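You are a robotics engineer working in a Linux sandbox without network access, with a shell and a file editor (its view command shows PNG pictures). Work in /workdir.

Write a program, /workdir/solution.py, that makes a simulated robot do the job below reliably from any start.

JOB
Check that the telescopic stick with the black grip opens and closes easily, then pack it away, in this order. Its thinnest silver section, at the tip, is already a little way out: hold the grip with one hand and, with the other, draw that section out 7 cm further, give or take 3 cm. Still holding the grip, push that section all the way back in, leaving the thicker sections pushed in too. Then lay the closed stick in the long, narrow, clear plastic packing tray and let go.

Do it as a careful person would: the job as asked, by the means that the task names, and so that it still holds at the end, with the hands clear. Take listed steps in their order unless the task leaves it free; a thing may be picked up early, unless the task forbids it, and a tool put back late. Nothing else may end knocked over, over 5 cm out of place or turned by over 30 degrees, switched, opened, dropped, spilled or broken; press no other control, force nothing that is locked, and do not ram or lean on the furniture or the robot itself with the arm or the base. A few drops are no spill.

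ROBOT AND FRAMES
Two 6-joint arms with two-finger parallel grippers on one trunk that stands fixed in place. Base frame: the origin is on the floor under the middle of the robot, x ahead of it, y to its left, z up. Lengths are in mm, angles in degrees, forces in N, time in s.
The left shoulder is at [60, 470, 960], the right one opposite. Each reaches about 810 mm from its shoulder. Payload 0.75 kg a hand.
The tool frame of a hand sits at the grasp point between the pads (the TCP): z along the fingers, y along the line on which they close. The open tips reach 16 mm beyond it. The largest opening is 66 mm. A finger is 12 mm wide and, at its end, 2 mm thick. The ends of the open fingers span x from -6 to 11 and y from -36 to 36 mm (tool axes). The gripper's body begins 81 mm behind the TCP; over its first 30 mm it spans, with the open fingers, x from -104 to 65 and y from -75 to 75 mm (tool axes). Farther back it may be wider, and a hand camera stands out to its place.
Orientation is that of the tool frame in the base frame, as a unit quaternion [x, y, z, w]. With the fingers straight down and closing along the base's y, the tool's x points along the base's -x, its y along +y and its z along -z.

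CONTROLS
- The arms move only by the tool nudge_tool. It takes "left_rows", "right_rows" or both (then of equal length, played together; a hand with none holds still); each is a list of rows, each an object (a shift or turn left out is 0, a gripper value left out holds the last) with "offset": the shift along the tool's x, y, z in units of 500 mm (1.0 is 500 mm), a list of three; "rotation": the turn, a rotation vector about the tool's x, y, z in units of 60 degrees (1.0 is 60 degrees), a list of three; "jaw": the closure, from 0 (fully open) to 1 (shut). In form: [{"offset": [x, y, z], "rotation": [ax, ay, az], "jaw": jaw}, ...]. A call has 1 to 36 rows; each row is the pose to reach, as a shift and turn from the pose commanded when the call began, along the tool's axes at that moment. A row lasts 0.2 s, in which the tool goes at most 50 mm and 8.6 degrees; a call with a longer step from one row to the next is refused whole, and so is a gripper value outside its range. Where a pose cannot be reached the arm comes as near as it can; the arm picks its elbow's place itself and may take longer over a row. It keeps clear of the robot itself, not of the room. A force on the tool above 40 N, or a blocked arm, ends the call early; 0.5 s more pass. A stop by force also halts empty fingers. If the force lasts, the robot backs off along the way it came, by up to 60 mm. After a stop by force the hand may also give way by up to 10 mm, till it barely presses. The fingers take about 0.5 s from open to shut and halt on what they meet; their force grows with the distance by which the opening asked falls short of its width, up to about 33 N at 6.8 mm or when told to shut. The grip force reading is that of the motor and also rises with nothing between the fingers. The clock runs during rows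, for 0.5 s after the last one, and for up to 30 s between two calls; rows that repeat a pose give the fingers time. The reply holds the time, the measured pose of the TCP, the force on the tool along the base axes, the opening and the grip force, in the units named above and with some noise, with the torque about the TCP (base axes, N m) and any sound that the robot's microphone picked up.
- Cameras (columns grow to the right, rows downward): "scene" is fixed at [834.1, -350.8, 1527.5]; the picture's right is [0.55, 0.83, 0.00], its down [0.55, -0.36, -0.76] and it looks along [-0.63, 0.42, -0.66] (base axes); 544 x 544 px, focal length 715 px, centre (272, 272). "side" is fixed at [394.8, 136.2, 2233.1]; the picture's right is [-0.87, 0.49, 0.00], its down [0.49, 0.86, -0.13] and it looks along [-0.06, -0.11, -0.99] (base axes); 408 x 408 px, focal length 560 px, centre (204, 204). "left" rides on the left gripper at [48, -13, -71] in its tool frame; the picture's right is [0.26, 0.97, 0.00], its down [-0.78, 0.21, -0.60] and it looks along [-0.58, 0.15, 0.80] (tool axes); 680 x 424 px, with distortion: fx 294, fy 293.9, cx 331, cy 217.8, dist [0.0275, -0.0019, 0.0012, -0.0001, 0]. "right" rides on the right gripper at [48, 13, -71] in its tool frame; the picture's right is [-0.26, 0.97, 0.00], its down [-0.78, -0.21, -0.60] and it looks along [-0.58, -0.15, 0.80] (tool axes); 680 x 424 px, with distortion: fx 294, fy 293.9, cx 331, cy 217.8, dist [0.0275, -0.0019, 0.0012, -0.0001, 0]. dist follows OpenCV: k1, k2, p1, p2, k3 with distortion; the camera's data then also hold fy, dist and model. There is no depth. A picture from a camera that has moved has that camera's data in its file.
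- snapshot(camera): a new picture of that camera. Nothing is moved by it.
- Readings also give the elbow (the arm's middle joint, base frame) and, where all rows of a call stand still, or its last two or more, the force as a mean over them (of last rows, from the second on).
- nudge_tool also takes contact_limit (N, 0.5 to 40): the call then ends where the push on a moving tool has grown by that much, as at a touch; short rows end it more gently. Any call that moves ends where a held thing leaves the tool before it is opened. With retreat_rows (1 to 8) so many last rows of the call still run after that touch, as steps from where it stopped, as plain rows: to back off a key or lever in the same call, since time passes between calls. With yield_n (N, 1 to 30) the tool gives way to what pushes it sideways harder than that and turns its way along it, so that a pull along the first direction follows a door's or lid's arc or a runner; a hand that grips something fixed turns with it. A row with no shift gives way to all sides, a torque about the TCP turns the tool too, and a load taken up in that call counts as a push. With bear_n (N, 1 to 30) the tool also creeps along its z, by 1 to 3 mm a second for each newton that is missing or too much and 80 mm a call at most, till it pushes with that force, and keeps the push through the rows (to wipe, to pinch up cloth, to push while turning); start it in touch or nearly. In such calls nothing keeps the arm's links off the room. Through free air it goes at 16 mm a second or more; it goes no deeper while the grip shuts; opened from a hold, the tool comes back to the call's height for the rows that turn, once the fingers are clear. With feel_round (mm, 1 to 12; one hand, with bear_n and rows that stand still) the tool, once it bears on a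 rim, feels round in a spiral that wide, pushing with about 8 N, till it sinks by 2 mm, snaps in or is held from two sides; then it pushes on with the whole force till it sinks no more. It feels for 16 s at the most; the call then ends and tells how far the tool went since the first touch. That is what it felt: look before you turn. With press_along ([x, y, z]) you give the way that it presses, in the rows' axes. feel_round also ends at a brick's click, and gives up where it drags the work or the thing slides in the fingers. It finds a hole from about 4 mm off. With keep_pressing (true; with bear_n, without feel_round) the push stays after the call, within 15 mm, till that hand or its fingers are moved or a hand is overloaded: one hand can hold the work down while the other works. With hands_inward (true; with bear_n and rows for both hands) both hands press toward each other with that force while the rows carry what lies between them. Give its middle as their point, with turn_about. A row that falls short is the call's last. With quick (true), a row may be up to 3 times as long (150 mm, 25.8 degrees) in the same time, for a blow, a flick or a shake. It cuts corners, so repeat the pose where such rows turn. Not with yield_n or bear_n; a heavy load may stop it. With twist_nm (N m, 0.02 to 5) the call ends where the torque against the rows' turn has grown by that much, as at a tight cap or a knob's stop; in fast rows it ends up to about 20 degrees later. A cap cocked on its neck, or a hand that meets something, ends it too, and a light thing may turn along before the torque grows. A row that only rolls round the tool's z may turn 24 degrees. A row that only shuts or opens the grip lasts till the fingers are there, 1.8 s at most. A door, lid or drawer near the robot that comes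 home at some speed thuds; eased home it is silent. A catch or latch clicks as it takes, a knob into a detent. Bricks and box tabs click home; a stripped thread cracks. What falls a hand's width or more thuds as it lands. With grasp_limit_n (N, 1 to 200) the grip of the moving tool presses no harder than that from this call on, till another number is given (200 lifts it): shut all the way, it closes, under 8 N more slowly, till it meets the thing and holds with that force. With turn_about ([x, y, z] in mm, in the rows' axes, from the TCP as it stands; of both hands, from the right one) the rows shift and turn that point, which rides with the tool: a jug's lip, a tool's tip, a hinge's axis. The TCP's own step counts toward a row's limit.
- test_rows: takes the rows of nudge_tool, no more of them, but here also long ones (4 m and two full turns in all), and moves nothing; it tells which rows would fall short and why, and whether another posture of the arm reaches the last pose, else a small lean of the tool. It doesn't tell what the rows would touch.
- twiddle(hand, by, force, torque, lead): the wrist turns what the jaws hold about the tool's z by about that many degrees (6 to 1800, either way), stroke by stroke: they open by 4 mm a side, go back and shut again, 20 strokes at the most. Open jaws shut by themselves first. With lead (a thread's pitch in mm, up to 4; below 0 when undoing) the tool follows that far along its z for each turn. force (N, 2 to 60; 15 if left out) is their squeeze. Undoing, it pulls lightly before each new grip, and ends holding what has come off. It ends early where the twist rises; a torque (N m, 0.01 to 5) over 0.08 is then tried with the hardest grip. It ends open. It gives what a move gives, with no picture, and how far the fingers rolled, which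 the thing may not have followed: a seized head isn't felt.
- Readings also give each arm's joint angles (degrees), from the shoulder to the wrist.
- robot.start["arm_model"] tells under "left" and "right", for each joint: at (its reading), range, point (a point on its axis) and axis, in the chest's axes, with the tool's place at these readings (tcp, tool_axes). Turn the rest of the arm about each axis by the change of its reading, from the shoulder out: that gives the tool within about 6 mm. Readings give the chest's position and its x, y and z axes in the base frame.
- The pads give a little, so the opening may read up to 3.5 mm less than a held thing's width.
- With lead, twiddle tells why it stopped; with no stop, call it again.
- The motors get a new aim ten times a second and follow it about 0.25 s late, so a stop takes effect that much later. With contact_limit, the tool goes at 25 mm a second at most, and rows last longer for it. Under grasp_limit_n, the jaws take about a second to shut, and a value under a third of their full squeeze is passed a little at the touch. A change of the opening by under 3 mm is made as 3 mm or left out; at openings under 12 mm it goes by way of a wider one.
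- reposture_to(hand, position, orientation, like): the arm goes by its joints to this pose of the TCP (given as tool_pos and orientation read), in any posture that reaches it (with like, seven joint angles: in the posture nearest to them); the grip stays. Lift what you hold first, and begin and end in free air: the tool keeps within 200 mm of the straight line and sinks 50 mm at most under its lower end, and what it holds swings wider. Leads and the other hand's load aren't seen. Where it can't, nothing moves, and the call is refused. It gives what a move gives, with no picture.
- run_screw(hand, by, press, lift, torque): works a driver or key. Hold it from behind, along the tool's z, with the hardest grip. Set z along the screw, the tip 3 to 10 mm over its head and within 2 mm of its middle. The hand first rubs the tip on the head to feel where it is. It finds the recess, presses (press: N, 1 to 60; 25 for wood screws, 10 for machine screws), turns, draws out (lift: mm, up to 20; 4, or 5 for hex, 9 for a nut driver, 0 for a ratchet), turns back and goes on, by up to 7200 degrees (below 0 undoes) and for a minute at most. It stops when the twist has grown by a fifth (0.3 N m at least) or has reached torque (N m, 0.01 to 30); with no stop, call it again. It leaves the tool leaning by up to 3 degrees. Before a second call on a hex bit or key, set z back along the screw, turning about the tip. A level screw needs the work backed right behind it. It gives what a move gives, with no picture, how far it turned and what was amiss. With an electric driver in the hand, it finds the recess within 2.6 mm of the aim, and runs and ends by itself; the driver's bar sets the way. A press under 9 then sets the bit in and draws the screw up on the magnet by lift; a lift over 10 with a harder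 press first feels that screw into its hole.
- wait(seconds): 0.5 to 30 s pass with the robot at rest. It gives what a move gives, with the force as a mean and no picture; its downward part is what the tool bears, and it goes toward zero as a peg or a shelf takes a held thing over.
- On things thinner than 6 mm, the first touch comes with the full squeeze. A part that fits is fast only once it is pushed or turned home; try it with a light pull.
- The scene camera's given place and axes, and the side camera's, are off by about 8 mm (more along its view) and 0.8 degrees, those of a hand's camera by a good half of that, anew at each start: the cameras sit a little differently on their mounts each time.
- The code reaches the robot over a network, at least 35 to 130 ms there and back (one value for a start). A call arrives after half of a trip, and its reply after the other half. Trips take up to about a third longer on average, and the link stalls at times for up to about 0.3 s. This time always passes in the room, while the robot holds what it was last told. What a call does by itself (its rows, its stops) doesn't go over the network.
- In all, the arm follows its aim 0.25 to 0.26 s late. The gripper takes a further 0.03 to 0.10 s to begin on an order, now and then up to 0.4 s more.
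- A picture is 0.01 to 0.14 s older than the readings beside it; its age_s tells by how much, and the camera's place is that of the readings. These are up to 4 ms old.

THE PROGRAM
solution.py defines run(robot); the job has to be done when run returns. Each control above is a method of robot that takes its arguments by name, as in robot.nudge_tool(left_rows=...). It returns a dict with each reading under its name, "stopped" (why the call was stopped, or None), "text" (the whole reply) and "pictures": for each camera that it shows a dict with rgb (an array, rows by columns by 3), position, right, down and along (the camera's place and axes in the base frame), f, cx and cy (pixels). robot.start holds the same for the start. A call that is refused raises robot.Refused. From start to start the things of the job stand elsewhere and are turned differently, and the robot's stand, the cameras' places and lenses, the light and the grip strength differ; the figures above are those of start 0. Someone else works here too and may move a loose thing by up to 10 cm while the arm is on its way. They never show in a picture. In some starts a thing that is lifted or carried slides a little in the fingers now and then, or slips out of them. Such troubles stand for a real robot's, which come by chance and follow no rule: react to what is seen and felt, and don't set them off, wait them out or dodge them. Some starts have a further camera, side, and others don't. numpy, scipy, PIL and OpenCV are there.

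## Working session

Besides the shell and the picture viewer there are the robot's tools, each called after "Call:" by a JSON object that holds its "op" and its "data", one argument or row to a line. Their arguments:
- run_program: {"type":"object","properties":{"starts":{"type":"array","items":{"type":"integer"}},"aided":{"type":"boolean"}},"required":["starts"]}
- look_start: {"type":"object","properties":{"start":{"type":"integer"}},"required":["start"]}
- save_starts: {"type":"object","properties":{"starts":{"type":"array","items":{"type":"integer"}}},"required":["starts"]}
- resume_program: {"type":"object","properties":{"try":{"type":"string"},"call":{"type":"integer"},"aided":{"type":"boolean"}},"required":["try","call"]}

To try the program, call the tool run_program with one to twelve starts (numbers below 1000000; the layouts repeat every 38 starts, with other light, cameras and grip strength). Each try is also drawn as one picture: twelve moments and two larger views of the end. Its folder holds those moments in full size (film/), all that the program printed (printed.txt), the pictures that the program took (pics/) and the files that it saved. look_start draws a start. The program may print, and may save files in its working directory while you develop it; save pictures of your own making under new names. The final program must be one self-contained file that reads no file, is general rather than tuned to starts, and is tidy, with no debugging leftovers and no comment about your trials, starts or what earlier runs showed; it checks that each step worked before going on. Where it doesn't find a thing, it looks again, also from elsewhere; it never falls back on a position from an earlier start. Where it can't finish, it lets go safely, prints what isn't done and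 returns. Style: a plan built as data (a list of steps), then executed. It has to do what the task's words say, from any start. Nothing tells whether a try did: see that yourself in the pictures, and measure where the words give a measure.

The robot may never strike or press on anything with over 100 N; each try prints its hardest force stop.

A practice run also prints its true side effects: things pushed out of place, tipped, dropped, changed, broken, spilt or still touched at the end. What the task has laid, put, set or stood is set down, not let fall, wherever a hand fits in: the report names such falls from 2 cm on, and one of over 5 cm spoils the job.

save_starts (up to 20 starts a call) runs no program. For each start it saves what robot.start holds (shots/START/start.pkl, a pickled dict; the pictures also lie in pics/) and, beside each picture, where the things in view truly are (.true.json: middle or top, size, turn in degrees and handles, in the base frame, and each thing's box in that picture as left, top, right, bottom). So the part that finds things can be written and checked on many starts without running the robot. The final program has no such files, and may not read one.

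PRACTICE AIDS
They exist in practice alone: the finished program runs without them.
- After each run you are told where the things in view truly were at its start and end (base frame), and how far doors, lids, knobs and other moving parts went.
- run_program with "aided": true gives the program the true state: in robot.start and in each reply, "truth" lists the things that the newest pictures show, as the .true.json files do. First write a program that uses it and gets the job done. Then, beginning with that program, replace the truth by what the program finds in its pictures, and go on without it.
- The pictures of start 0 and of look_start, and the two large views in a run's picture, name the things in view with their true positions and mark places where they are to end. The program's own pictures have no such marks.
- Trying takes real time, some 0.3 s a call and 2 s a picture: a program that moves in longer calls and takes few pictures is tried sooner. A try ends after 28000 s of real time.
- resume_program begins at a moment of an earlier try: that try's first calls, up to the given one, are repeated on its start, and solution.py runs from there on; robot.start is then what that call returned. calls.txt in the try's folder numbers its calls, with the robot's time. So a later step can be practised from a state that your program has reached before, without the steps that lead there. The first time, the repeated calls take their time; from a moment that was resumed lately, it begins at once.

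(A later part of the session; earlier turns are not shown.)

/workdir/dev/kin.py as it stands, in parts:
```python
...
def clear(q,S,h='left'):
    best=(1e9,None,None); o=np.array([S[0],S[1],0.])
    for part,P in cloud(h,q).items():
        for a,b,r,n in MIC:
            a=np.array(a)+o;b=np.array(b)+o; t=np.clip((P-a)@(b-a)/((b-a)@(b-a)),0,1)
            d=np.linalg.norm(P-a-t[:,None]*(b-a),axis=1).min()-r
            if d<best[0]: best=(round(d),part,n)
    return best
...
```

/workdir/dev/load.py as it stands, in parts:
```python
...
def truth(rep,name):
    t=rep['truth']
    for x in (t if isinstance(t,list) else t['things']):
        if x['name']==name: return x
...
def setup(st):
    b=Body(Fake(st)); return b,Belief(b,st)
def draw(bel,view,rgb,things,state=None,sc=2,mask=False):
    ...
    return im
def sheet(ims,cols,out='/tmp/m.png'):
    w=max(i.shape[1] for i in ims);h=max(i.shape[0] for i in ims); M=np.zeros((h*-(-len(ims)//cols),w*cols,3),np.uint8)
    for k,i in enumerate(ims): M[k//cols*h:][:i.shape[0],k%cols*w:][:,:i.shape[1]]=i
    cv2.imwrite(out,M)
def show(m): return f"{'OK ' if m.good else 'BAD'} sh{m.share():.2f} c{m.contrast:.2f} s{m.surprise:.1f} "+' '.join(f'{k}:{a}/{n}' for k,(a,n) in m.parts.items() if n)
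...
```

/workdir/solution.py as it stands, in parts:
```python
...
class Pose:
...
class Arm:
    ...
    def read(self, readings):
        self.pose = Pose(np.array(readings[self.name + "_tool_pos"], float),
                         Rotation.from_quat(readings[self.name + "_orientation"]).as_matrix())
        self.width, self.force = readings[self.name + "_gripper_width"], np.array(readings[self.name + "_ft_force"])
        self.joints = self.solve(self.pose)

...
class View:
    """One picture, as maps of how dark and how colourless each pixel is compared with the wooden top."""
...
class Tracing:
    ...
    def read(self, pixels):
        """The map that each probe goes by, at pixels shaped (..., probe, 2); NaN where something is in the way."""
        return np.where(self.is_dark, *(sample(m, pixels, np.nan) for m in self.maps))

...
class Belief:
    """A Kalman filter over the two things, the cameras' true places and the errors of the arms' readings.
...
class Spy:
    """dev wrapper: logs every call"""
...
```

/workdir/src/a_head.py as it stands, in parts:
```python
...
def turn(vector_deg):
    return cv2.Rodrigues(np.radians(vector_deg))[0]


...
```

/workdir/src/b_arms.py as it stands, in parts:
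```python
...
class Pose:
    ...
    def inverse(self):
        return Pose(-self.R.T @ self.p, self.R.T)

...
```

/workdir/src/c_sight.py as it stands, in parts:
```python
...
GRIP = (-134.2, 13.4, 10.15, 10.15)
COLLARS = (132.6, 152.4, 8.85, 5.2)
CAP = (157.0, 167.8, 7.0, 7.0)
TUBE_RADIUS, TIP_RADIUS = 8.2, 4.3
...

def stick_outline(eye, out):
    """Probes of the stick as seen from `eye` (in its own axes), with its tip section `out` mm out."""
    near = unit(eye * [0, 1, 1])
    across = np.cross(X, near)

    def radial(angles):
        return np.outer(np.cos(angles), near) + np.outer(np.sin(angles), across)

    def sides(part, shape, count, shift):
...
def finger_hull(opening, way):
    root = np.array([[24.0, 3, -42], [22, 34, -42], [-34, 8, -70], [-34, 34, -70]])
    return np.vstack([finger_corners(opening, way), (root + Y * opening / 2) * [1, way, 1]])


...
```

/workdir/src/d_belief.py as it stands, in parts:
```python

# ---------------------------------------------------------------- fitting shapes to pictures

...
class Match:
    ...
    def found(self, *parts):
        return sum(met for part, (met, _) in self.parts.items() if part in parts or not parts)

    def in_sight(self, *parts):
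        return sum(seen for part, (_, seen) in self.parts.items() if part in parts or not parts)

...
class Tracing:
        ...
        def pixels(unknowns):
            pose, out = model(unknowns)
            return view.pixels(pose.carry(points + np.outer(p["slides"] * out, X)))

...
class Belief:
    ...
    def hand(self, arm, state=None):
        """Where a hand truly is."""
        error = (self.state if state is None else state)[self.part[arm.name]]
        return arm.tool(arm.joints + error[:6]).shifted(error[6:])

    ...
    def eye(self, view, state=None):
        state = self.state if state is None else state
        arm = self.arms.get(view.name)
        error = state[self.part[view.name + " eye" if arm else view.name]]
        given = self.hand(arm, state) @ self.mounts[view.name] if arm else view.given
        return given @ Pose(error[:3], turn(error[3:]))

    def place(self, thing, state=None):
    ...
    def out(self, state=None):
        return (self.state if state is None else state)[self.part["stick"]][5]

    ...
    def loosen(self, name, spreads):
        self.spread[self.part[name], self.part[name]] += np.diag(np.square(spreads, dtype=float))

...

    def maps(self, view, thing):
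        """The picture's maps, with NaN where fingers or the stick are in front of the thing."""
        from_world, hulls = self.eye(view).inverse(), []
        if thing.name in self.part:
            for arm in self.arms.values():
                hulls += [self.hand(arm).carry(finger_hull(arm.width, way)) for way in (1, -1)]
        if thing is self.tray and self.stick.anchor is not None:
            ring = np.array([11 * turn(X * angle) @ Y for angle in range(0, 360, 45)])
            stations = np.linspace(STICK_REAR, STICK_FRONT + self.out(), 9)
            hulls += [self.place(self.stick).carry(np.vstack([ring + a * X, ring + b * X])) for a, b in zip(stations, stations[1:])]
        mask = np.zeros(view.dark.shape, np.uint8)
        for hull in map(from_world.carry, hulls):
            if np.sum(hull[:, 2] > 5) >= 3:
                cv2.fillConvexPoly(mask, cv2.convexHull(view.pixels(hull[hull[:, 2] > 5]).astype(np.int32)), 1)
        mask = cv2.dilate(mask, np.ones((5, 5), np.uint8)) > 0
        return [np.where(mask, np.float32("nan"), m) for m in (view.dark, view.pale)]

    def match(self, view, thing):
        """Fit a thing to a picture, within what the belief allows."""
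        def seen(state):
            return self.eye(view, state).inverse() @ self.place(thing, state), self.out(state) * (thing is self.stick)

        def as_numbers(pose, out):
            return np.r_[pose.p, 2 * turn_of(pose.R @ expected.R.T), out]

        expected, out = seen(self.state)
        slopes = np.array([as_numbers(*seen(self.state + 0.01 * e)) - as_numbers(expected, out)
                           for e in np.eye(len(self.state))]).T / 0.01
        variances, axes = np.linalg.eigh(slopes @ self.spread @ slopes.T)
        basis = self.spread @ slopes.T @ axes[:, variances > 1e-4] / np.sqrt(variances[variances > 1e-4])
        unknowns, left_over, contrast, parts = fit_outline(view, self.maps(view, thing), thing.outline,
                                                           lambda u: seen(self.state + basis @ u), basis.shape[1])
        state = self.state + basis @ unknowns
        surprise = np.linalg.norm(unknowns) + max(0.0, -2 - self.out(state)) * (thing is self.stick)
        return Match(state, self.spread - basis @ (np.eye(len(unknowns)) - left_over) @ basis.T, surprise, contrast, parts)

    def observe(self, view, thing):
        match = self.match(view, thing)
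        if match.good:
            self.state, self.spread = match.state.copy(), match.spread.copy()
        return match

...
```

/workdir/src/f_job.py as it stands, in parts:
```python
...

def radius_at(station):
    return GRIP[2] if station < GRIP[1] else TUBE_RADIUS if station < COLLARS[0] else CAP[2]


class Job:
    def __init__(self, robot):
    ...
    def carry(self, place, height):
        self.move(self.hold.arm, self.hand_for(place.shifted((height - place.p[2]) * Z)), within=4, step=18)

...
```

```bash
cd /workdir && awk '/== pack/{f=1} f' runs/013_start2/dbg.txt | cut -c1-260 | head -30; echo; awk '/== pack/{f=1} f' runs/013_start33/dbg.txt | cut -c1-260 | head -30
```

```text
== pack #119 t133.7 cal['left', 'right'] 
 > #120 lift
   #123 move right [470.6  21.1 976.8] miss[1.4 0.1 3.2] 0.7deg n3 F[ 4.9  4.3 -0.5] elbow1160
   #126 stick [471.8  87.3 970.8] yaw-89.9 dip0.3 out-0.2 |T [466.  86. 971.] yaw-154.0 tip42.0 dz-1.0
        right:BAD 7/10 x7/7 c0.23 s0.3 | scene:41/41 x13/13 c0.63 s0.3 | side:38/38 x10/10 c0.65 s0.3
   #126 tray [618.5 -88.5 929.7] yaw-91.5 |T [612. -89. 937.] yaw-92.0
        right:11/11 x6/6 c0.35 s1.4 | scene:76/76 x36/36 c0.52 s0.1 | side:76/76 x36/36 c0.50 s0.1
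 > #126 carry [618.1 -71.5 955.7] 968.7142857142857
   #128 move right [ 614.4 -138.9  978.1] miss[-1.2  0.3  1.6] 1.0deg n2 F[ 4.3  0.6 -0.6] elbow1163
   #133 stick [618.  -72.1 969.7] yaw-92.0 dip0.7 out-0.2 |T [612. -72. 971.] yaw-180.0 tip42.0 dz-1.0
        right:18/18 x8/8 c0.44 s1.6 | left:11/11 x1/1 c0.72 s0.4 | scene:37/37 x9/9 c0.59 s0.4 | side:36/40 x8/12 c0.52 s0.4
   #133 tray [618.5 -88.5 929.7] yaw-91.5 |T [612. -89. 937.] yaw-92.0
        right:BAD 4/4 x0/0 c0.90 s1.1 | left:BAD 9/13 x6/10 c0.26 s1.2 | scene:31/32 x11/12 c0.69 s0.1 | side:BAD 0/5 x0/5 c-0.08 s0.1
   #135 move right [ 614.  -139.4  975.8] miss[ 1.4  0.  -1.8] 0.7deg n2 F[-20.3  -9.4 -10.5] elbow1159
   #139 stick [619.7 -71.5 964.6] yaw-91.8 dip0.5 out-0.2 |T [614. -72. 966.] yaw179.0
        right:22/22 x8/8 c0.49 s0.3 | left:15/15 x2/2 c0.66 s1.0 | scene:37/37 x9/9 c0.57 s0.6 | side:34/37 x7/10 c0.55 s0.2
   #139 tray [618.5 -88.5 929.7] yaw-91.5 |T [612. -89. 937.] yaw-92.0
        right:BAD 4/4 x0/0 c0.83 s1.1 | left:BAD 8/12 x6/10 c0.24 s0.9 | scene:23/25 x8/8 c0.76 s0.1 | side:BAD 0/3 x0/3 c-0.01 s0.1
   #143 stick [619.8 -71.5 964.8] yaw-91.8 dip0.5 out-0.2 |T [614. -72. 966.] yaw179.0
        right:20/20 x8/8 c0.50 s0.1 | left:15/15 x2/2 c0.67 s0.2 | scene:37/37 x9/9 c0.58 s0.2 | side:34/36 x7/9 c0.57 s0.2
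   #143 tray [618.6 -88.4 929.7] yaw-91.6 |T [612. -89. 937.] yaw-92.0
        right:BAD 4/4 x0/0 c0.83 s1.2 | left:BAD 7/13 x5/11 c0.30 s0.5 | scene:23/25 x8/8 c0.76 s0.1 | side:BAD 0/3 x0/3 c-0.05 s0.1
   #148 move right [ 614.1 -139.2  965.7] miss[-1.8  0.1 -6.6] 0.9deg n5 F[-10.8  -5.2  -8.6] elbow1162
   #152 stick [616.4 -71.5 948. ] yaw-91.4 dip-0.7 out-0.2 |T [610. -72. 949.] yaw174.0
        right:23/23 x9/9 c0.48 s0.3 | left:16/16 x4/4 c0.60 s0.3 | scene:37/37 x9/9 c0.51 s0.2 | side:33/36 x6/9 c0.51 s0.2
   #152 tray [618.6 -88.4 929.7] yaw-91.6 |T [612. -89. 937.] yaw-92.0
        right:BAD 3/3 x0/0 c0.57 s0.8 | left:BAD 2/2 x1/1 c0.62 s0.5 | scene:BAD 0/1 x0/0 c0.41 s0.0 | side:BAD 0/1 x0/1 c-0.08 s0.1 | right:BAD 3/3 x0/0 c0.57 s0.1 | left:BAD 2/2 x1/1 c0.68 s0.1 | scene:BAD 0/1 x0/0 c0.41 s0.0 | side:BAD 14/22 x4/8 c-0.01 s1.
Setback while trying to lay the stick in the tray: the tray or the stick is not where it was.
== find #152 t171.4 cal['left', 'right'] play [0.2 2.1 0.6 0.2 0.2 0.5] [0.3 1.7 0.9 0.4 0.2 0.2]
   #156 stick [616.8 -71.3 949.3] yaw-91.4 dip-0.6 out-0.2 |T [611. -72. 951.] yaw174.0

== pack #162 t192.5 cal['left', 'right'] 
   #163 move right [ 521.5 -129.2 1008.6] miss[-1.4  6.4 -1. ] 0.7deg n1 F[5.3 2.8 0.5] elbow1160
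 > #164 lift
   #169 move left [520.   67.5 977.4] miss[-0.6  0.9  0.3] 0.1deg n5 F[-14.7   9.1  -7.9] elbow1192
   #172 stick [518.7  34.6 967.2] yaw-90.3 dip0.0 out1.6 |T [517.  35. 968.] yaw-180.0 tip43.0 dz0.0
        left:21/26 x10/15 c0.45 s0.3 | scene:46/47 x30/31 c0.57 s0.5 | side:22/31 x22/27 c0.32 s0.4
   #172 tray [640.5  56.8 930.7] yaw-85.7 |T [638.  58. 937.] yaw-86.0
        left:BAD 10/13 x1/4 c0.04 s1.6 | scene:76/76 x36/36 c0.49 s0.1 | side:76/76 x36/36 c0.47 s0.1
 > #172 carry [637.8  73.7 956.8] 969.8571428571429
   #173 move left [632.  106.8 979.7] miss[ 0.3 -0.4  3.2] 0.1deg n1 F[-24.   11.   -8.9] elbow1160
   #178 stick [640.3  72.5 975.5] yaw-85.8 dip-0.1 out1.8 |T [638.  73. 974.] yaw-176.0 tip44.1 dz0.0
        left:18/24 x8/14 c0.37 s0.4 | right:18/18 x18/18 c0.54 s0.5 | scene:50/50 x31/31 c0.52 s0.7 | side:33/36 x26/29 c0.46 s0.2
   #178 tray [640.6  56.8 930.7] yaw-85.8 |T [638.  58. 937.] yaw-86.0
        left:BAD 4/8 x0/4 c0.56 s0.9 | right:11/15 x8/12 c0.34 s0.3 | scene:46/53 x26/33 c0.44 s1.0 | side:BAD 0/0 x0/0 c0.00 s0.0
   #180 move left [632.3 106.9 976.6] miss[ 0.6 -0.9 -1.3] 0.3deg n2 F[19.8 -9.6  2.5] elbow1162
   #184 stick [638.7  72.7 965.8] yaw-85.9 dip-0.2 out1.9 |T [637.  73. 964.] yaw-176.0 tip43.1 dz0.0
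        left:19/25 x8/14 c0.41 s0.2 | right:19/19 x19/19 c0.54 s0.2 | scene:51/52 x32/32 c0.48 s0.3 | side:34/36 x27/29 c0.45 s0.3
   #184 tray [641.1  56.8 930.7] yaw-85.9 |T [638.  58. 937.] yaw-86.0
        left:BAD 3/6 x0/3 c0.54 s0.6 | right:10/15 x7/12 c0.35 s0.3 | scene:BAD 33/46 x13/26 c0.47 s0.8 | side:BAD 0/0 x0/0 c0.00 s0.0 | left:BAD 7/7 x3/3 c0.64 s0.6 | right:10/15 x7/12 c0.35 s0.3 | scene:33/45 x13/25 c0.49 s0.4 | side:BAD 0/0 x0/0 c0.00 s0.0
   #188 stick [638.8  72.8 965.7] yaw-85.9 dip-0.1 out2.0 |T [637.  73. 964.] yaw-176.0 tip43.1 dz0.0
        left:19/25 x8/14 c0.41 s0.1 | right:19/19 x19/19 c0.54 s0.1 | scene:50/51 x31/31 c0.49 s0.2 | side:34/36 x27/29 c0.45 s0.3
   #188 tray [641.   56.8 930.6] yaw-85.9 |T [638.  58. 937.] yaw-86.0
        left:BAD 3/6 x0/3 c0.52 s0.1 | right:10/15 x7/12 c0.35 s0.4 | scene:34/45 x14/25 c0.49 s0.2 | side:BAD 0/0 x0/0 c0.00 s0.0
   #193 move left [632.8 106.9 966.6] miss[-1.   0.  -2.3] 0.4deg n5 F[13.7 -6.8 -2. ] elbow1163
   #197 stick [637.1  73.3 954.4] yaw-86.0 dip0.3 out2.0 |T [635.  74. 953.] yaw-176.0 tip44.1 dz0.0
        left:21/25 x10/14 c0.41 s0.2 | right:17/17 x17/17 c0.52 s0.2 | scene:48/49 x31/32 c0.47 s0.4 | side:34/37 x27/29 c0.41 s0.3
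   #197 tray [641.   56.8 930.6] yaw-85.9 |T [637.  58. 937.] yaw-86.0
        left:BAD 1/1 x0/0 c1.03 s1.0 | right:BAD 5/7 x2/4 c0.37 s0.6 | scene:BAD 24/36 x4/16 c0.59 s0.7 | side:BAD 0/0 x0/0 c0.00 s0.0 | left:BAD 2/2 x0/0 c0.97 s0.2 | right:BAD 4/11 x3/9 c0.37 s0.9 | scene:BAD 24/36 x4/16 c0.58 s0.2 | side:BAD 2/7 x2/6 c0.04 
Setback while trying to lay the stick in the tray: the tray or the stick is not where it was.
== find #197 t222.9 cal['left', 'right'] play [0.3 2.  0.6 0.3 0.2 0.3] [0.1 1.8 0.6 0.5 0.2 0.2]
```

```bash
cd /workdir && cat > dev/pics.py <<'E'
import sys,pickle,numpy as np,cv2
# pics.py run idx... : montage of snapshots by log index
log=pickle.load(open(f'runs/{sys.argv[1]}/log.pkl','rb'))
ims=[]
for i in map(int,sys.argv[2:]):
    for c,p in log[i][-1].get('pictures',{}).items():
        im=np.ascontiguousarray(p['rgb'][...,::-1]).copy(); cv2.putText(im,f'{i} {c}',(5,20),0,.7,(0,0,255),2); ims.append(im)
cols=2 if len(ims)<=4 else 3
w=max(i.shape[1] for i in ims);h=max(i.shape[0] for i in ims); M=np.zeros((h*-(-len(ims)//cols),w*cols,3),np.uint8)
for k,i in enumerate(ims): M[k//cols*h:][:i.shape[0],k%cols*w:][:,:i.shape[1]]=i
cv2.imwrite('/tmp/m.png',M)
E
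python dev/pics.py 013_start29 229 230 231 232
```

```text
(no output)
```

View /tmp/m.png

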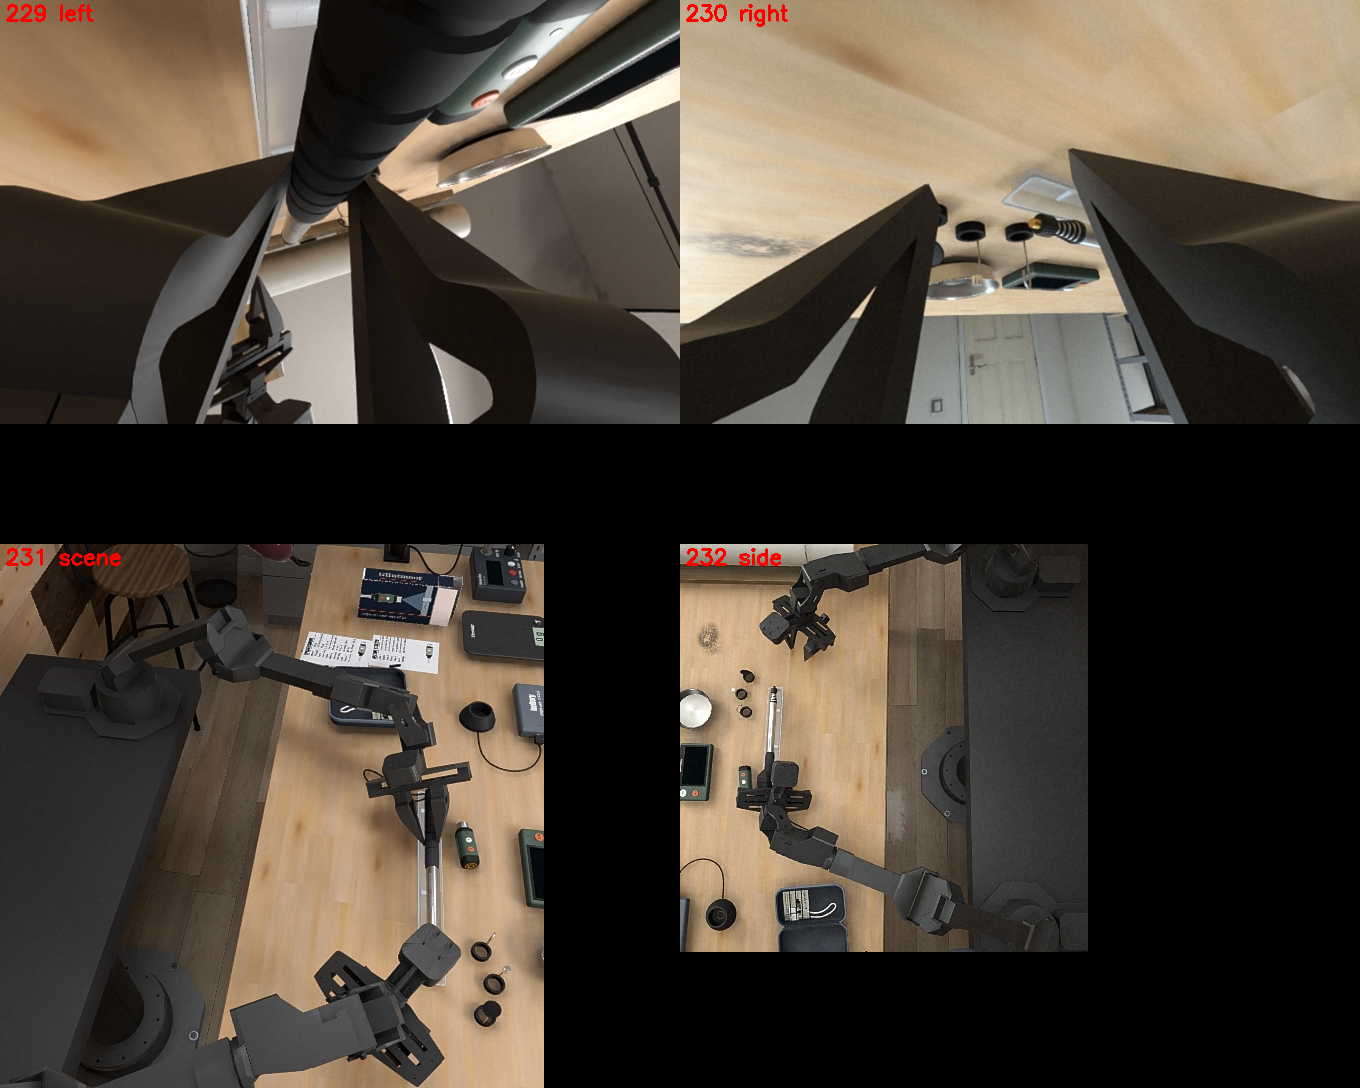

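```bash
cd /workdir && grep -n "==\|Setback\|let_go" runs/013_start29/dbg.txt | tail -12 | cut -c1-150; tail -14 runs/013_start29/dbg.txt | cut -c1-330; python - <<'E'
import pickle
for r in ('013_start29','010_start8'):
    log=pickle.load(open(f'/workdir/runs/{r}/log.pkl','rb'))
    print(r,[(i,list(e[-1]['pictures'])) for i,e in enumerate(log) if e[0]=='snapshot'][-8:])
E
```

```text
364:== find #377 t405.2 cal['left', 'right'] play [0.2 1.4 0.6 0.3 0.2 0.2] [0.5 1.6 0.9 0.2 0.2 0.4]
381:== pack #396 t430.9 cal['left', 'right'] 
399:Setback while trying to lay the stick in the tray: the tray or the stick is not where it was.
400:== find #415 t451.4 cal['left', 'right'] play [0.2 1.4 0.6 0.3 0.2 0.2] [0.5 1.6 0.9 0.2 0.2 0.4]
413:== pack #429 t470.0 cal['left', 'right'] 
435: > #453 let_go 29.0
436:== check #455 t492.0 cal['left', 'right'] 
457:Setback while trying to clear the hands away and see that the stick lies in the tray: the tray is not to be seen.
458:== find #482 t544.6 cal['left', 'right'] play [0.2 1.4 0.6 0.3 0.2 0.2] [0.5 1.6 0.9 0.2 0.2 0.4]
475:Setback while trying to find the stick and the tray: the tray is not to be seen.
476:== find #503 t580.1 cal['left', 'right'] play [0.2 1.4 0.6 0.3 0.2 0.2] [0.5 1.6 0.9 0.2 0.2 0.4]
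493:Setback while trying to find the stick and the tray: the tray is not to be seen.
   #513 stick [675.9  83.8 945.1] yaw-90.2 dip0.0 out1.0 |T [674.  86. 945.] yaw180.0 tip43.0 dz0.0
        left:BAD 0/0 x0/0 c0.00 s0.0 | right:BAD 6/6 x5/5 c0.50 s0.5 | scene:58/58 x31/31 c0.47 s0.1 | side:56/58 x29/31 c0.45 s0.1
   #513 tray [674.5  66.3 931.4] yaw90.6 |T [673.  68. 937.] yaw90.0
        left:BAD 0/0 x0/0 c0.00 s0.0 | right:BAD 5/5 x3/3 c0.25 s0.5 | scene:BAD 0/1 x0/0 c0.29 s0.0 | side:BAD 0/0 x0/0 c0.00 s0.0 | left:BAD 0/0 x0/0 c0.00 s0.0 | right:BAD 8/10 x5/7 c0.09 s1.1 | scene:BAD 5/32 x3/15 c0.19 s1.8 | side:BAD 0/0 x0/0 c0.00 s0.0
   #518 stick [675.9  83.8 945.1] yaw-90.2 dip0.0 out0.9 |T [674.  86. 945.] yaw180.0 tip43.0 dz0.0
        left:BAD 0/0 x0/0 c0.00 s0.0 | right:12/15 x12/14 c0.35 s0.8 | scene:58/58 x31/31 c0.47 s0.1 | side:56/58 x29/31 c0.45 s0.1
   #518 tray [674.5  66.2 931.4] yaw90.6 |T [673.  68. 937.] yaw90.0
        left:BAD 0/0 x0/0 c0.00 s0.0 | right:BAD 2/3 x2/2 c0.09 s0.5 | scene:BAD 0/1 x0/0 c0.28 s0.0 | side:BAD 0/0 x0/0 c0.00 s0.0 | left:BAD 0/0 x0/0 c0.00 s0.0 | right:BAD 2/3 x2/2 c0.10 s0.5 | scene:BAD 4/41 x3/20 c0.17 s1.8 | side:BAD 0/0 x0/0 c0.00 s0.0
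   #524 stick [675.9  83.8 945.1] yaw-90.2 dip0.0 out0.9 |T [674.  86. 945.] yaw180.0 tip43.0 dz0.0
        left:BAD 7/8 x0/0 c0.49 s0.2 | right:51/51 x26/26 c0.51 s1.2 | scene:58/58 x31/31 c0.48 s0.1 | side:56/58 x29/31 c0.46 s0.1
   #524 tray [674.5  66.2 931.4] yaw90.6 |T [673.  68. 937.] yaw90.0
        left:BAD 7/14 x2/8 c0.23 s0.8 | right:BAD 0/0 x0/0 c0.00 s0.0 | scene:BAD 0/1 x0/0 c0.28 s0.0 | side:BAD 0/0 x0/0 c0.00 s0.0 | left:BAD 5/11 x1/7 c0.24 s0.9 | right:BAD 9/37 x3/18 c0.03 s2.7 | scene:BAD 0/1 x0/0 c0.28 s0.0 | side:BAD 5/21 x5/11 c0.17 s1.5
Setback while trying to find the stick and the tray: the tray is not to be seen.
Not done: find the stick and the tray; take the black grip in the left hand; hold the tip out to the right hand; draw the tip section out by 7 cm; push the tip section all the way in; take a hold that gets to the tray; lay the stick in the tray; clear the hands away and see that the stick lies in the tray.
013_start29 [(515, ['left']), (516, ['right']), (517, ['scene']), (518, ['side']), (521, ['left']), (522, ['right']), (523, ['scene']), (524, ['side'])]
010_start8 [(130, ['left']), (131, ['right']), (132, ['scene']), (133, ['side']), (136, ['left']), (137, ['right']), (138, ['scene']), (139, ['side'])]
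```

```bash
cd /workdir && python - <<'E'
import pickle,numpy as np,cv2
log=pickle.load(open('/workdir/runs/013_start29/log.pkl','rb'))
a=log[523][-1]['pictures']['scene']['rgb'][200:470,380:480]; b=log[524][-1]['pictures']['side']['rgb'][130:320,60:130]
log=pickle.load(open('/workdir/runs/010_start8/log.pkl','rb'))
c=log[138][-1]['pictures']['scene']['rgb']; d=log[139][-1]['pictures']['side']['rgb']
ims=[cv2.resize(a,None,fx=3,fy=3,interpolation=2),cv2.resize(b,None,fx=4.2,fy=4.2,interpolation=2),cv2.resize(c,None,fx=1.5,fy=1.5,interpolation=2)]
H=max(i.shape[0] for i in ims); M=np.hstack([np.pad(i,((0,H-i.shape[0]),(0,0),(0,0))) for i in ims]); cv2.imwrite('/tmp/m.png',M[...,::-1])
E
```

```text
(no output)
```

View /tmp/m.png

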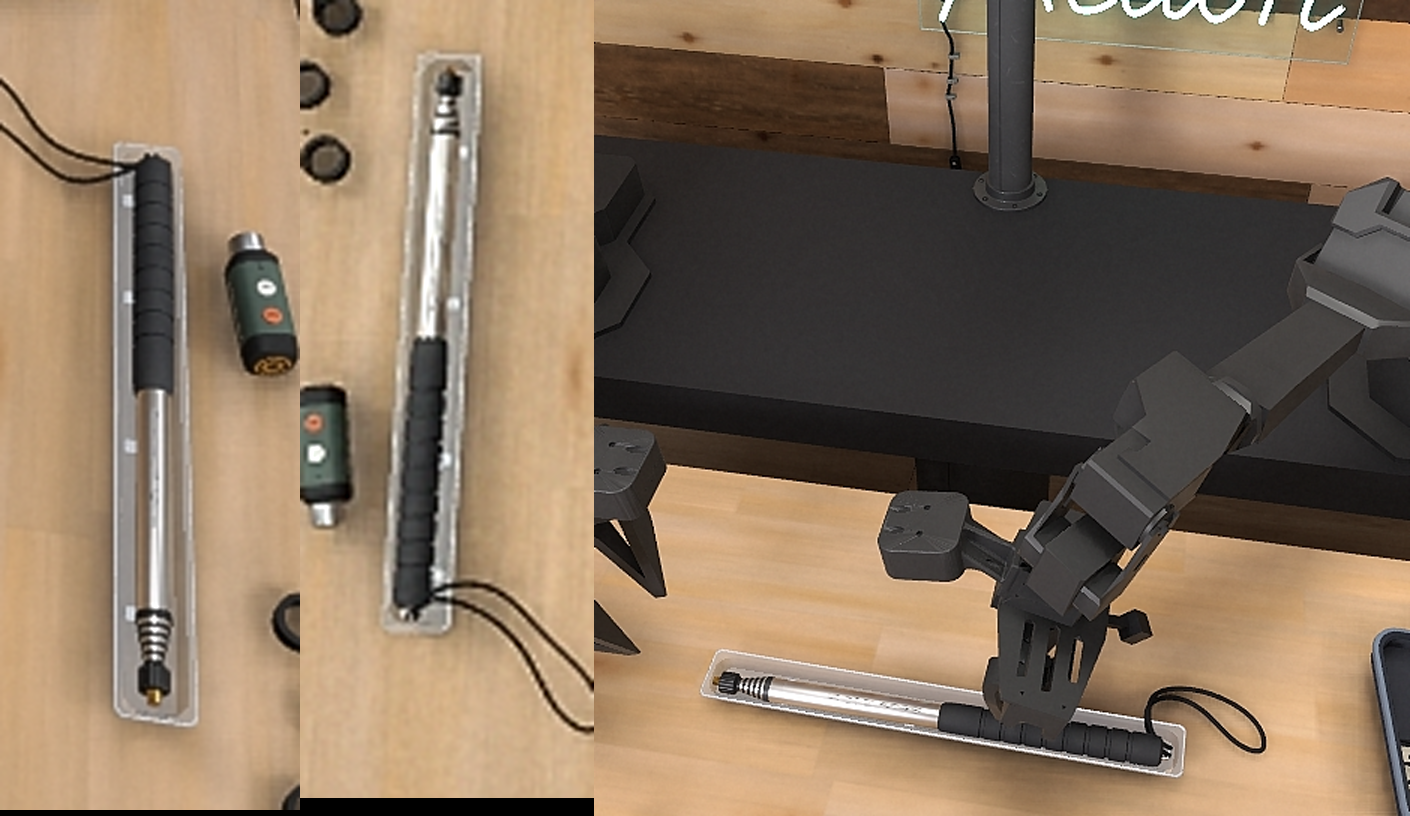

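```bash
cd /workdir && cat > dev/cases.py <<'E'
"""cases.py run... : replay a run with its own solution.py and dump the belief before each update -> cases.pkl"""
import sys,pickle,os,types,tempfile
for run in sys.argv[1:]:
    d=f'/workdir/runs/{run}'; log=pickle.load(open(d+'/log.pkl','rb'))
    m=types.ModuleType('sol'); sys.modules['sol']=m; exec(open(d+'/solution.py').read(),m.__dict__)
    class Refused(Exception): pass
    class R:
        start=log[0][-1]; i=0
        def __getattr__(s,n):
            def call(**k):
                R.i+=1; assert log[R.i][0]==n,(R.i,n); return log[R.i][-1]
            return call
    R.Refused=Refused
    cases=[]; up=m.Belief.update
    def update(self,views,thing):
        t=[(None if x.anchor is None else (x.anchor.p,x.anchor.R),x.holder and x.holder.name) for x in (self.stick,self.tray)]
        cases.append(dict(at=R.i,views=[v.name for v in views],thing=thing.name,state=self.state.copy(),spread=self.spread.copy(),things=t,cal=set(self.calibrated)))
        return up(self,views,thing)
    m.Belief.update=update
    os.chdir(tempfile.mkdtemp()); m.Spy.save=lambda s:None
    m.run(R()); pickle.dump(cases,open(d+'/cases.pkl','wb')); print(run,len(cases),R.i,len(log))
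E
cat >> dev/load.py <<'E'
_LOGS={}
def case(run,c):
    """belief, views, pictures, truth for a dumped case"""
    if run not in _LOGS: _LOGS.clear(); _LOGS[run]=pickle.load(open(f'/workdir/runs/{run}/log.pkl','rb'))
    log=_LOGS[run]; b,bel=setup(log[0][-1]); i=c['at']
    r=[e[-1] for e in log[:i+1] if 'left_tool_pos' in e[-1]][-1]
    for a in b.arms: a.read(r)
    bel.state,bel.spread,bel.calibrated=c['state'].copy(),c['spread'].copy(),set(c['cal'])
    for th,(an,h) in zip((bel.stick,bel.tray),c['things']): th.anchor=an and Pose(*an); th.holder=h and bel.arms[h]
    pics={}
    for e in log[:i+1]: pics.update(e[-1].get('pictures',{}))
    T={}
    for e in log[max(0,i-4):i+1]:
        if 'truth' in e[-1]:
            for k,n in (('stick','telescopic stick'),('tray','clear packing tray'),('tip','stick tip section')):
                if truth(e[-1],n): T[k]=truth(e[-1],n)
    return bel,[View(n,pics[n]) for n in c['views']],pics,T
def cases(run): return pickle.load(open(f'/workdir/runs/{run}/cases.pkl','rb'))
E
(python dev/cases.py 013_start29 > /tmp/a.txt 2>&1 &  python dev/cases.py 013_start2 013_start33 >/tmp/b.txt 2>&1; wait); tail -n 2 /tmp/a.txt /tmp/b.txt | cut -c1-200
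```

```text
==> /tmp/a.txt <==

013_start29 178 526 527

==> /tmp/b.txt <==

013_start33 178 538 539
```

```bash
cd /workdir && python - <<'E'
import re
p='src/d_belief.py'; s=open(p).read()
old=s[s.index("    def maps(self, view, thing):"):s.index("    def match(self, view, thing):")]
new='''    def maps(self, view, thing):
        """The picture's maps, with NaN where fingers or the stick are in front of the thing."""
        from_world, mask = self.eye(view).inverse(), np.zeros(view.dark.shape, np.uint8)

        def cover(pose, corners):
            corners = (from_world @ pose).carry(corners)
            if np.sum(corners[:, 2] > 5) >= 3:
                cv2.fillConvexPoly(mask, cv2.convexHull(np.int32(8 * view.pixels(corners[corners[:, 2] > 5]))), 1, shift=3)

        for arm, way in product(self.arms.values(), (1, -1)) if thing.name in self.part else ():
            cover(self.hand(arm), finger_hull(arm.width, way))
        mask = cv2.dilate(mask, np.ones((5, 5), np.uint8))
        if thing is self.tray and self.stick.anchor is not None:
            ring = np.array([turn(X * angle) @ Y for angle in range(0, 360, 30)])
            stations = np.r_[np.linspace(*GRIP[:2], 5), np.linspace(GRIP[1], COLLARS[0], 4)[1:], CAP[1] + self.out()]
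            for start, end in zip(stations, stations[1:]):
                radius = radius_at((start + end) / 2)
                cover(self.place(self.stick), np.vstack([radius * ring + start * X, radius * ring + end * X]))
        return [np.where(mask, np.float32("nan"), m) for m in (view.dark, view.pale)]

'''
s=s.replace(old,new); open(p,'w').write(s)
p='src/f_job.py'; s=open(p).read()
fn='''def radius_at(station):
    return GRIP[2] if station < GRIP[1] else TUBE_RADIUS if station < COLLARS[0] else CAP[2]


'''
s=s.replace(fn,''); open(p,'w').write(s)
p='src/c_sight.py'; s=open(p).read()
s=s.replace("def stick_outline(",fn+"def stick_outline("); open(p,'w').write(s)
E
cat > dev/traytest.py <<'E'
exec(open('/workdir/dev/load.py').read())
def sh(m): return f"{'' if m.good else 'BAD '}r{m.found('rim')}/{m.in_sight('rim')} e{m.found('ends')}/{m.in_sight('ends')} b{m.found('ribs')}/{m.in_sight('ribs')} c{m.contrast:.2f} s{m.surprise:.1f}"
run=sys.argv[1]; lo,hi=int(sys.argv[2]),int(sys.argv[3]); off=eval(sys.argv[4]) if len(sys.argv)>4 else (0,0)
for c in cases(run):
    if c['thing']=='tray' and lo<=c['at']<=hi:
        bel,views,pics,T=case(run,c); bel.state[bel.part['tray']][:2]+=off
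        bel.loosen('tray',bel.NUDGES[0])
        print(c['at'],f"z{bel.place(bel.stick).p[2]:.0f}",' | '.join(f'{v.name}:{sh(bel.observe(v,bel.tray))}' for v in views))
E
python dev/traytest.py 013_start29 160 235; python dev/traytest.py 013_start29 440 490; echo; python dev/traytest.py 013_start2 130 165; echo;  python dev/traytest.py 013_start33 175 205
```

```text
167 z972 left:BAD r3/3 e1/1 b0/0 c0.65 s0.8 | right:r6/6 e6/6 b0/4 c0.30 s0.3 | scene:r11/13 e2/2 b2/2 c0.53 s0.1 | side:r10/10 e8/9 b6/6 c0.47 s0.2
176 z961 left:BAD r2/2 e0/2 b0/2 c0.27 s0.1 | right:BAD r3/3 e6/6 b0/4 c0.33 s1.1 | scene:r10/13 e2/2 b2/2 c0.49 s0.6 | side:r11/11 e9/10 b5/5 c0.49 s0.3
180 z962 left:BAD r2/3 e0/1 b2/4 c0.31 s1.3 | right:BAD r2/2 e6/6 b0/4 c0.32 s0.7 | scene:r9/12 e2/2 b2/3 c0.49 s0.5 | side:r12/12 e9/10 b6/6 c0.45 s0.3
189 z960 left:BAD r2/2 e0/2 b2/2 c0.29 s0.6 | scene:r13/13 e6/6 b5/5 c0.61 s0.8 | side:r11/11 e8/8 b5/5 c0.48 s0.2
194 z969 left:BAD r2/3 e0/0 b0/0 c0.73 s0.7 | scene:r15/15 e6/6 b5/5 c0.61 s0.4 | side:r12/12 e7/8 b7/7 c0.47 s0.2
200 z973 left:BAD r4/4 e1/1 b0/0 c0.64 s0.7 | right:r4/4 e6/6 b0/4 c0.29 s0.7 | scene:r15/17 e3/3 b1/1 c0.47 s0.2 | side:r11/11 e2/2 b4/4 c0.53 s0.3
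209 z965 left:BAD r3/3 e1/1 b0/0 c0.62 s1.1 | right:BAD r3/3 e6/6 b0/4 c0.32 s1.6 | scene:r14/18 e2/2 b1/1 c0.47 s0.7 | side:r11/12 e2/2 b4/4 c0.51 s0.4
213 z966 left:BAD r4/4 e1/1 b0/0 c0.65 s1.3 | right:BAD r3/3 e6/6 b0/4 c0.31 s1.4 | scene:r12/15 e2/2 b1/2 c0.49 s0.7 | side:r11/12 e2/2 b4/4 c0.49 s0.3
218 z967 left:BAD r0/3 e0/0 b0/0 c0.43 s0.0 | right:BAD r2/5 e0/1 b3/6 c0.15 s0.7 | scene:r16/16 e6/6 b5/5 c0.62 s0.9 | side:r11/12 e2/2 b4/4 c0.50 s0.2
227 z974 left:BAD r4/4 e1/1 b1/1 c0.52 s0.9 | right:r7/7 e6/6 b0/4 c0.30 s0.6 | scene:r11/12 e3/3 b2/2 c0.48 s0.2 | side:r12/12 e2/2 b6/6 c0.47 s0.2
232 z969 left:BAD r4/4 e0/1 b0/0 c0.57 s0.2 | right:r4/4 e6/6 b0/4 c0.31 s0.6 | scene:r17/19 e2/2 b1/2 c0.41 s0.2 | side:r12/12 e1/1 b3/3 c0.54 s0.3
443 z968 left:BAD r5/5 e0/0 b3/3 c0.48 s0.4 | right:r4/4 e6/6 b1/6 c0.31 s0.3 | scene:r13/17 e7/7 b2/2 c0.45 s0.4 | side:r13/13 e2/2 b4/4 c0.52 s0.2
447 z969 left:BAD r5/5 e0/0 b3/3 c0.48 s0.6 | right:r4/4 e6/6 b1/6 c0.31 s0.3 | scene:r11/15 e7/7 b2/2 c0.45 s0.4 | side:r13/13 e2/2 b4/4 c0.52 s0.2
453 z959 left:BAD r3/3 e0/0 b2/2 c0.54 s0.7 | right:r3/3 e6/6 b1/6 c0.31 s0.3 | scene:r16/18 e6/6 b1/1 c0.51 s0.2 | side:r12/13 e1/1 b2/2 c0.59 s0.3
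459 z945 left:r12/14 e1/1 b3/3 c0.38 s0.9 | right:r5/6 e6/6 b1/2 c0.33 s0.4 | scene:r18/20 e7/7 b1/2 c0.55 s0.2 | side:BAD r6/20 e4/6 b2/2 c0.50 s0.1
465 z945 left:BAD r0/0 e0/0 b0/0 c0.00 s0.0 | right:BAD r2/2 e3/3 b0/0 c0.03 s0.5 | scene:r31/34 e8/9 b2/2 c0.65 s0.5 | side:BAD r10/27 e10/12 b4/4 c0.57 s0.1
469 z945 left:BAD r0/0 e0/0 b0/0 c0.00 s0.0 | right:BAD r2/2 e3/3 b0/0 c0.04 s0.5 | scene:r31/34 e8/9 b2/2 c0.65 s0.5 | side:BAD r11/27 e8/12 b4/4 c0.57 s0.1
474 z945 left:BAD r0/0 e0/0 b0/0 c0.00 s0.0 | right:r1/3 e10/11 b0/0 c0.42 s0.7 | scene:r31/34 e8/9 b2/2 c0.65 s0.5 | side:BAD r10/27 e10/12 b4/4 c0.57 s0.1
482 z945 left:BAD r5/5 e3/3 b0/6 c0.21 s1.3 | right:BAD r3/7 e4/4 b1/3 c0.22 s0.2 | scene:r31/34 e8/9 b1/2 c0.65 s0.5 | side:BAD r11/27 e9/12 b4/4 c0.56 s0.1
486 z945 left:BAD r4/5 e1/2 b0/6 c0.21 s1.3 | right:BAD r3/7 e3/4 b3/5 c0.26 s0.4 | scene:r31/34 e8/9 b2/2 c0.65 s0.5 | side:BAD r11/27 e12/12 b4/4 c0.56 s0.1

133 z970 right:BAD r4/4 e0/0 b1/1 c0.74 s1.1 | left:BAD r3/3 e4/4 b2/6 c0.25 s1.3 | scene:r22/22 e5/5 b10/10 c0.65 s0.2 | side:BAD r15/21 e1/4 b0/0 c0.59 s0.1
139 z965 right:BAD r4/4 e0/0 b1/2 c0.65 s1.1 | left:BAD r2/2 e4/4 b2/6 c0.24 s0.9 | scene:r15/17 e6/6 b6/6 c0.71 s0.1 | side:r12/15 e2/5 b0/0 c0.58 s0.1
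143 z965 right:BAD r4/4 e0/0 b1/1 c0.75 s1.3 | left:BAD r2/2 e5/5 b1/6 c0.30 s0.5 | scene:r15/18 e6/6 b7/7 c0.66 s0.1 | side:r14/16 e3/5 b0/0 c0.60 s0.1
152 z948 right:BAD r7/8 e0/0 b1/1 c0.53 s0.8 | left:BAD r2/2 e4/4 b0/1 c0.32 s0.5 | scene:r14/15 e5/6 b2/3 c0.69 s0.0 | side:r12/14 e3/6 b0/0 c0.41 s0.2
156 z949 left:BAD r3/3 e5/5 b0/0 c0.47 s0.5 | right:BAD r7/7 e0/0 b1/1 c0.55 s1.1 | scene:r14/15 e6/7 b2/2 c0.73 s0.1 | side:r14/14 e3/6 b0/0 c0.46 s0.2
161 z952 left:BAD r0/0 e0/0 b0/0 c0.00 s0.0 | right:BAD r3/3 e0/0 b1/1 c0.84 s0.8 | scene:r14/14 e6/6 b4/4 c0.71 s0.1 | side:r15/19 e5/6 b0/0 c0.63 s0.1
165 z952 left:BAD r0/0 e0/0 b0/0 c0.00 s0.0 | right:BAD r3/3 e0/0 b1/1 c0.84 s0.8 | scene:r14/14 e6/6 b3/3 c0.74 s0.1 | side:r15/21 e6/7 b0/0 c0.63 s0.1

178 z976 left:BAD r4/4 e0/0 b2/5 c0.50 s2.5 | right:r7/7 e6/6 b2/6 c0.33 s0.5 | scene:r20/21 e11/11 b17/24 c0.47 s1.0 | side:r10/10 e6/6 b2/2 c0.57 s0.1
184 z966 left:BAD r3/3 e0/0 b0/3 c0.54 s0.6 | right:r4/4 e6/6 b1/6 c0.36 s0.3 | scene:r20/21 e9/9 b10/24 c0.45 s0.7 | side:r12/19 e5/7 b0/0 c0.60 s0.1
188 z966 left:BAD r3/3 e0/0 b0/4 c0.44 s0.1 | right:r4/4 e6/6 b1/6 c0.37 s0.4 | scene:r20/20 e8/8 b10/24 c0.47 s0.2 | side:r13/19 e6/7 b0/0 c0.59 s0.3
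197 z954 left:BAD r1/1 e0/0 b0/0 c1.03 s1.0 | right:r3/3 e6/6 b1/4 c0.42 s0.7 | scene:BAD r21/21 e9/9 b2/16 c0.54 s0.7 | side:r18/24 e7/8 b0/0 c0.59 s0.8
201 z955 left:BAD r3/3 e0/0 b0/0 c0.97 s1.2 | right:r3/3 e6/6 b1/4 c0.41 s0.7 | scene:BAD r21/21 e9/9 b3/16 c0.54 s0.7 | side:r20/24 e6/8 b0/0 c0.59 s0.9
```

```bash
cd /workdir && cat > dev/casepic.py <<'E'
exec(open('/workdir/dev/load.py').read())
# casepic.py run at thing cam[,cam] scale
run,at,th,cams,sc=sys.argv[1],int(sys.argv[2]),sys.argv[3],sys.argv[4].split(','),float(sys.argv[5])
c=[c for c in cases(run) if c['at']==at and c['thing']==th][0]
bel,views,pics,T=case(run,c); thing=getattr(bel,th); ims=[]
bel.loosen(th,bel.SLIPS[0] if thing.holder else bel.NUDGES[0])
for v in views:
    m=bel.observe(v,thing); print(v.name,show(m))
    if v.name in cams:
        im=draw(bel,v,pics[v.name]['rgb'],[thing],state=m.state,sc=sc,mask=True)
        if v.name in('scene','side'):
            px=v.pixels((bel.eye(v).inverse()@bel.place(thing)).carry(np.array([[-190,0,0],[200+bel.out(),0,0.]])))*sc
            a,b=np.maximum(px.min(0)-20*sc,0).astype(int),(px.max(0)+20*sc).astype(int); im=im[a[1]:b[1],a[0]:b[0]]
            if im.shape[0]>im.shape[1]: im=np.ascontiguousarray(np.rot90(im))
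        ims.append(im)
sheet(ims,1)
E
python dev/casepic.py 013_start29 465 tray scene,side 5
```

```text
left BAD sh0.00 c0.00 s0.0 
right BAD sh1.00 c0.03 s0.5 ends:3/3 rim:2/2
scene OK  sh0.91 c0.65 s0.5 ends:8/9 ribs:2/2 rim:31/34
side BAD sh0.56 c0.57 s0.1 ends:10/12 ribs:4/4 rim:10/27
```

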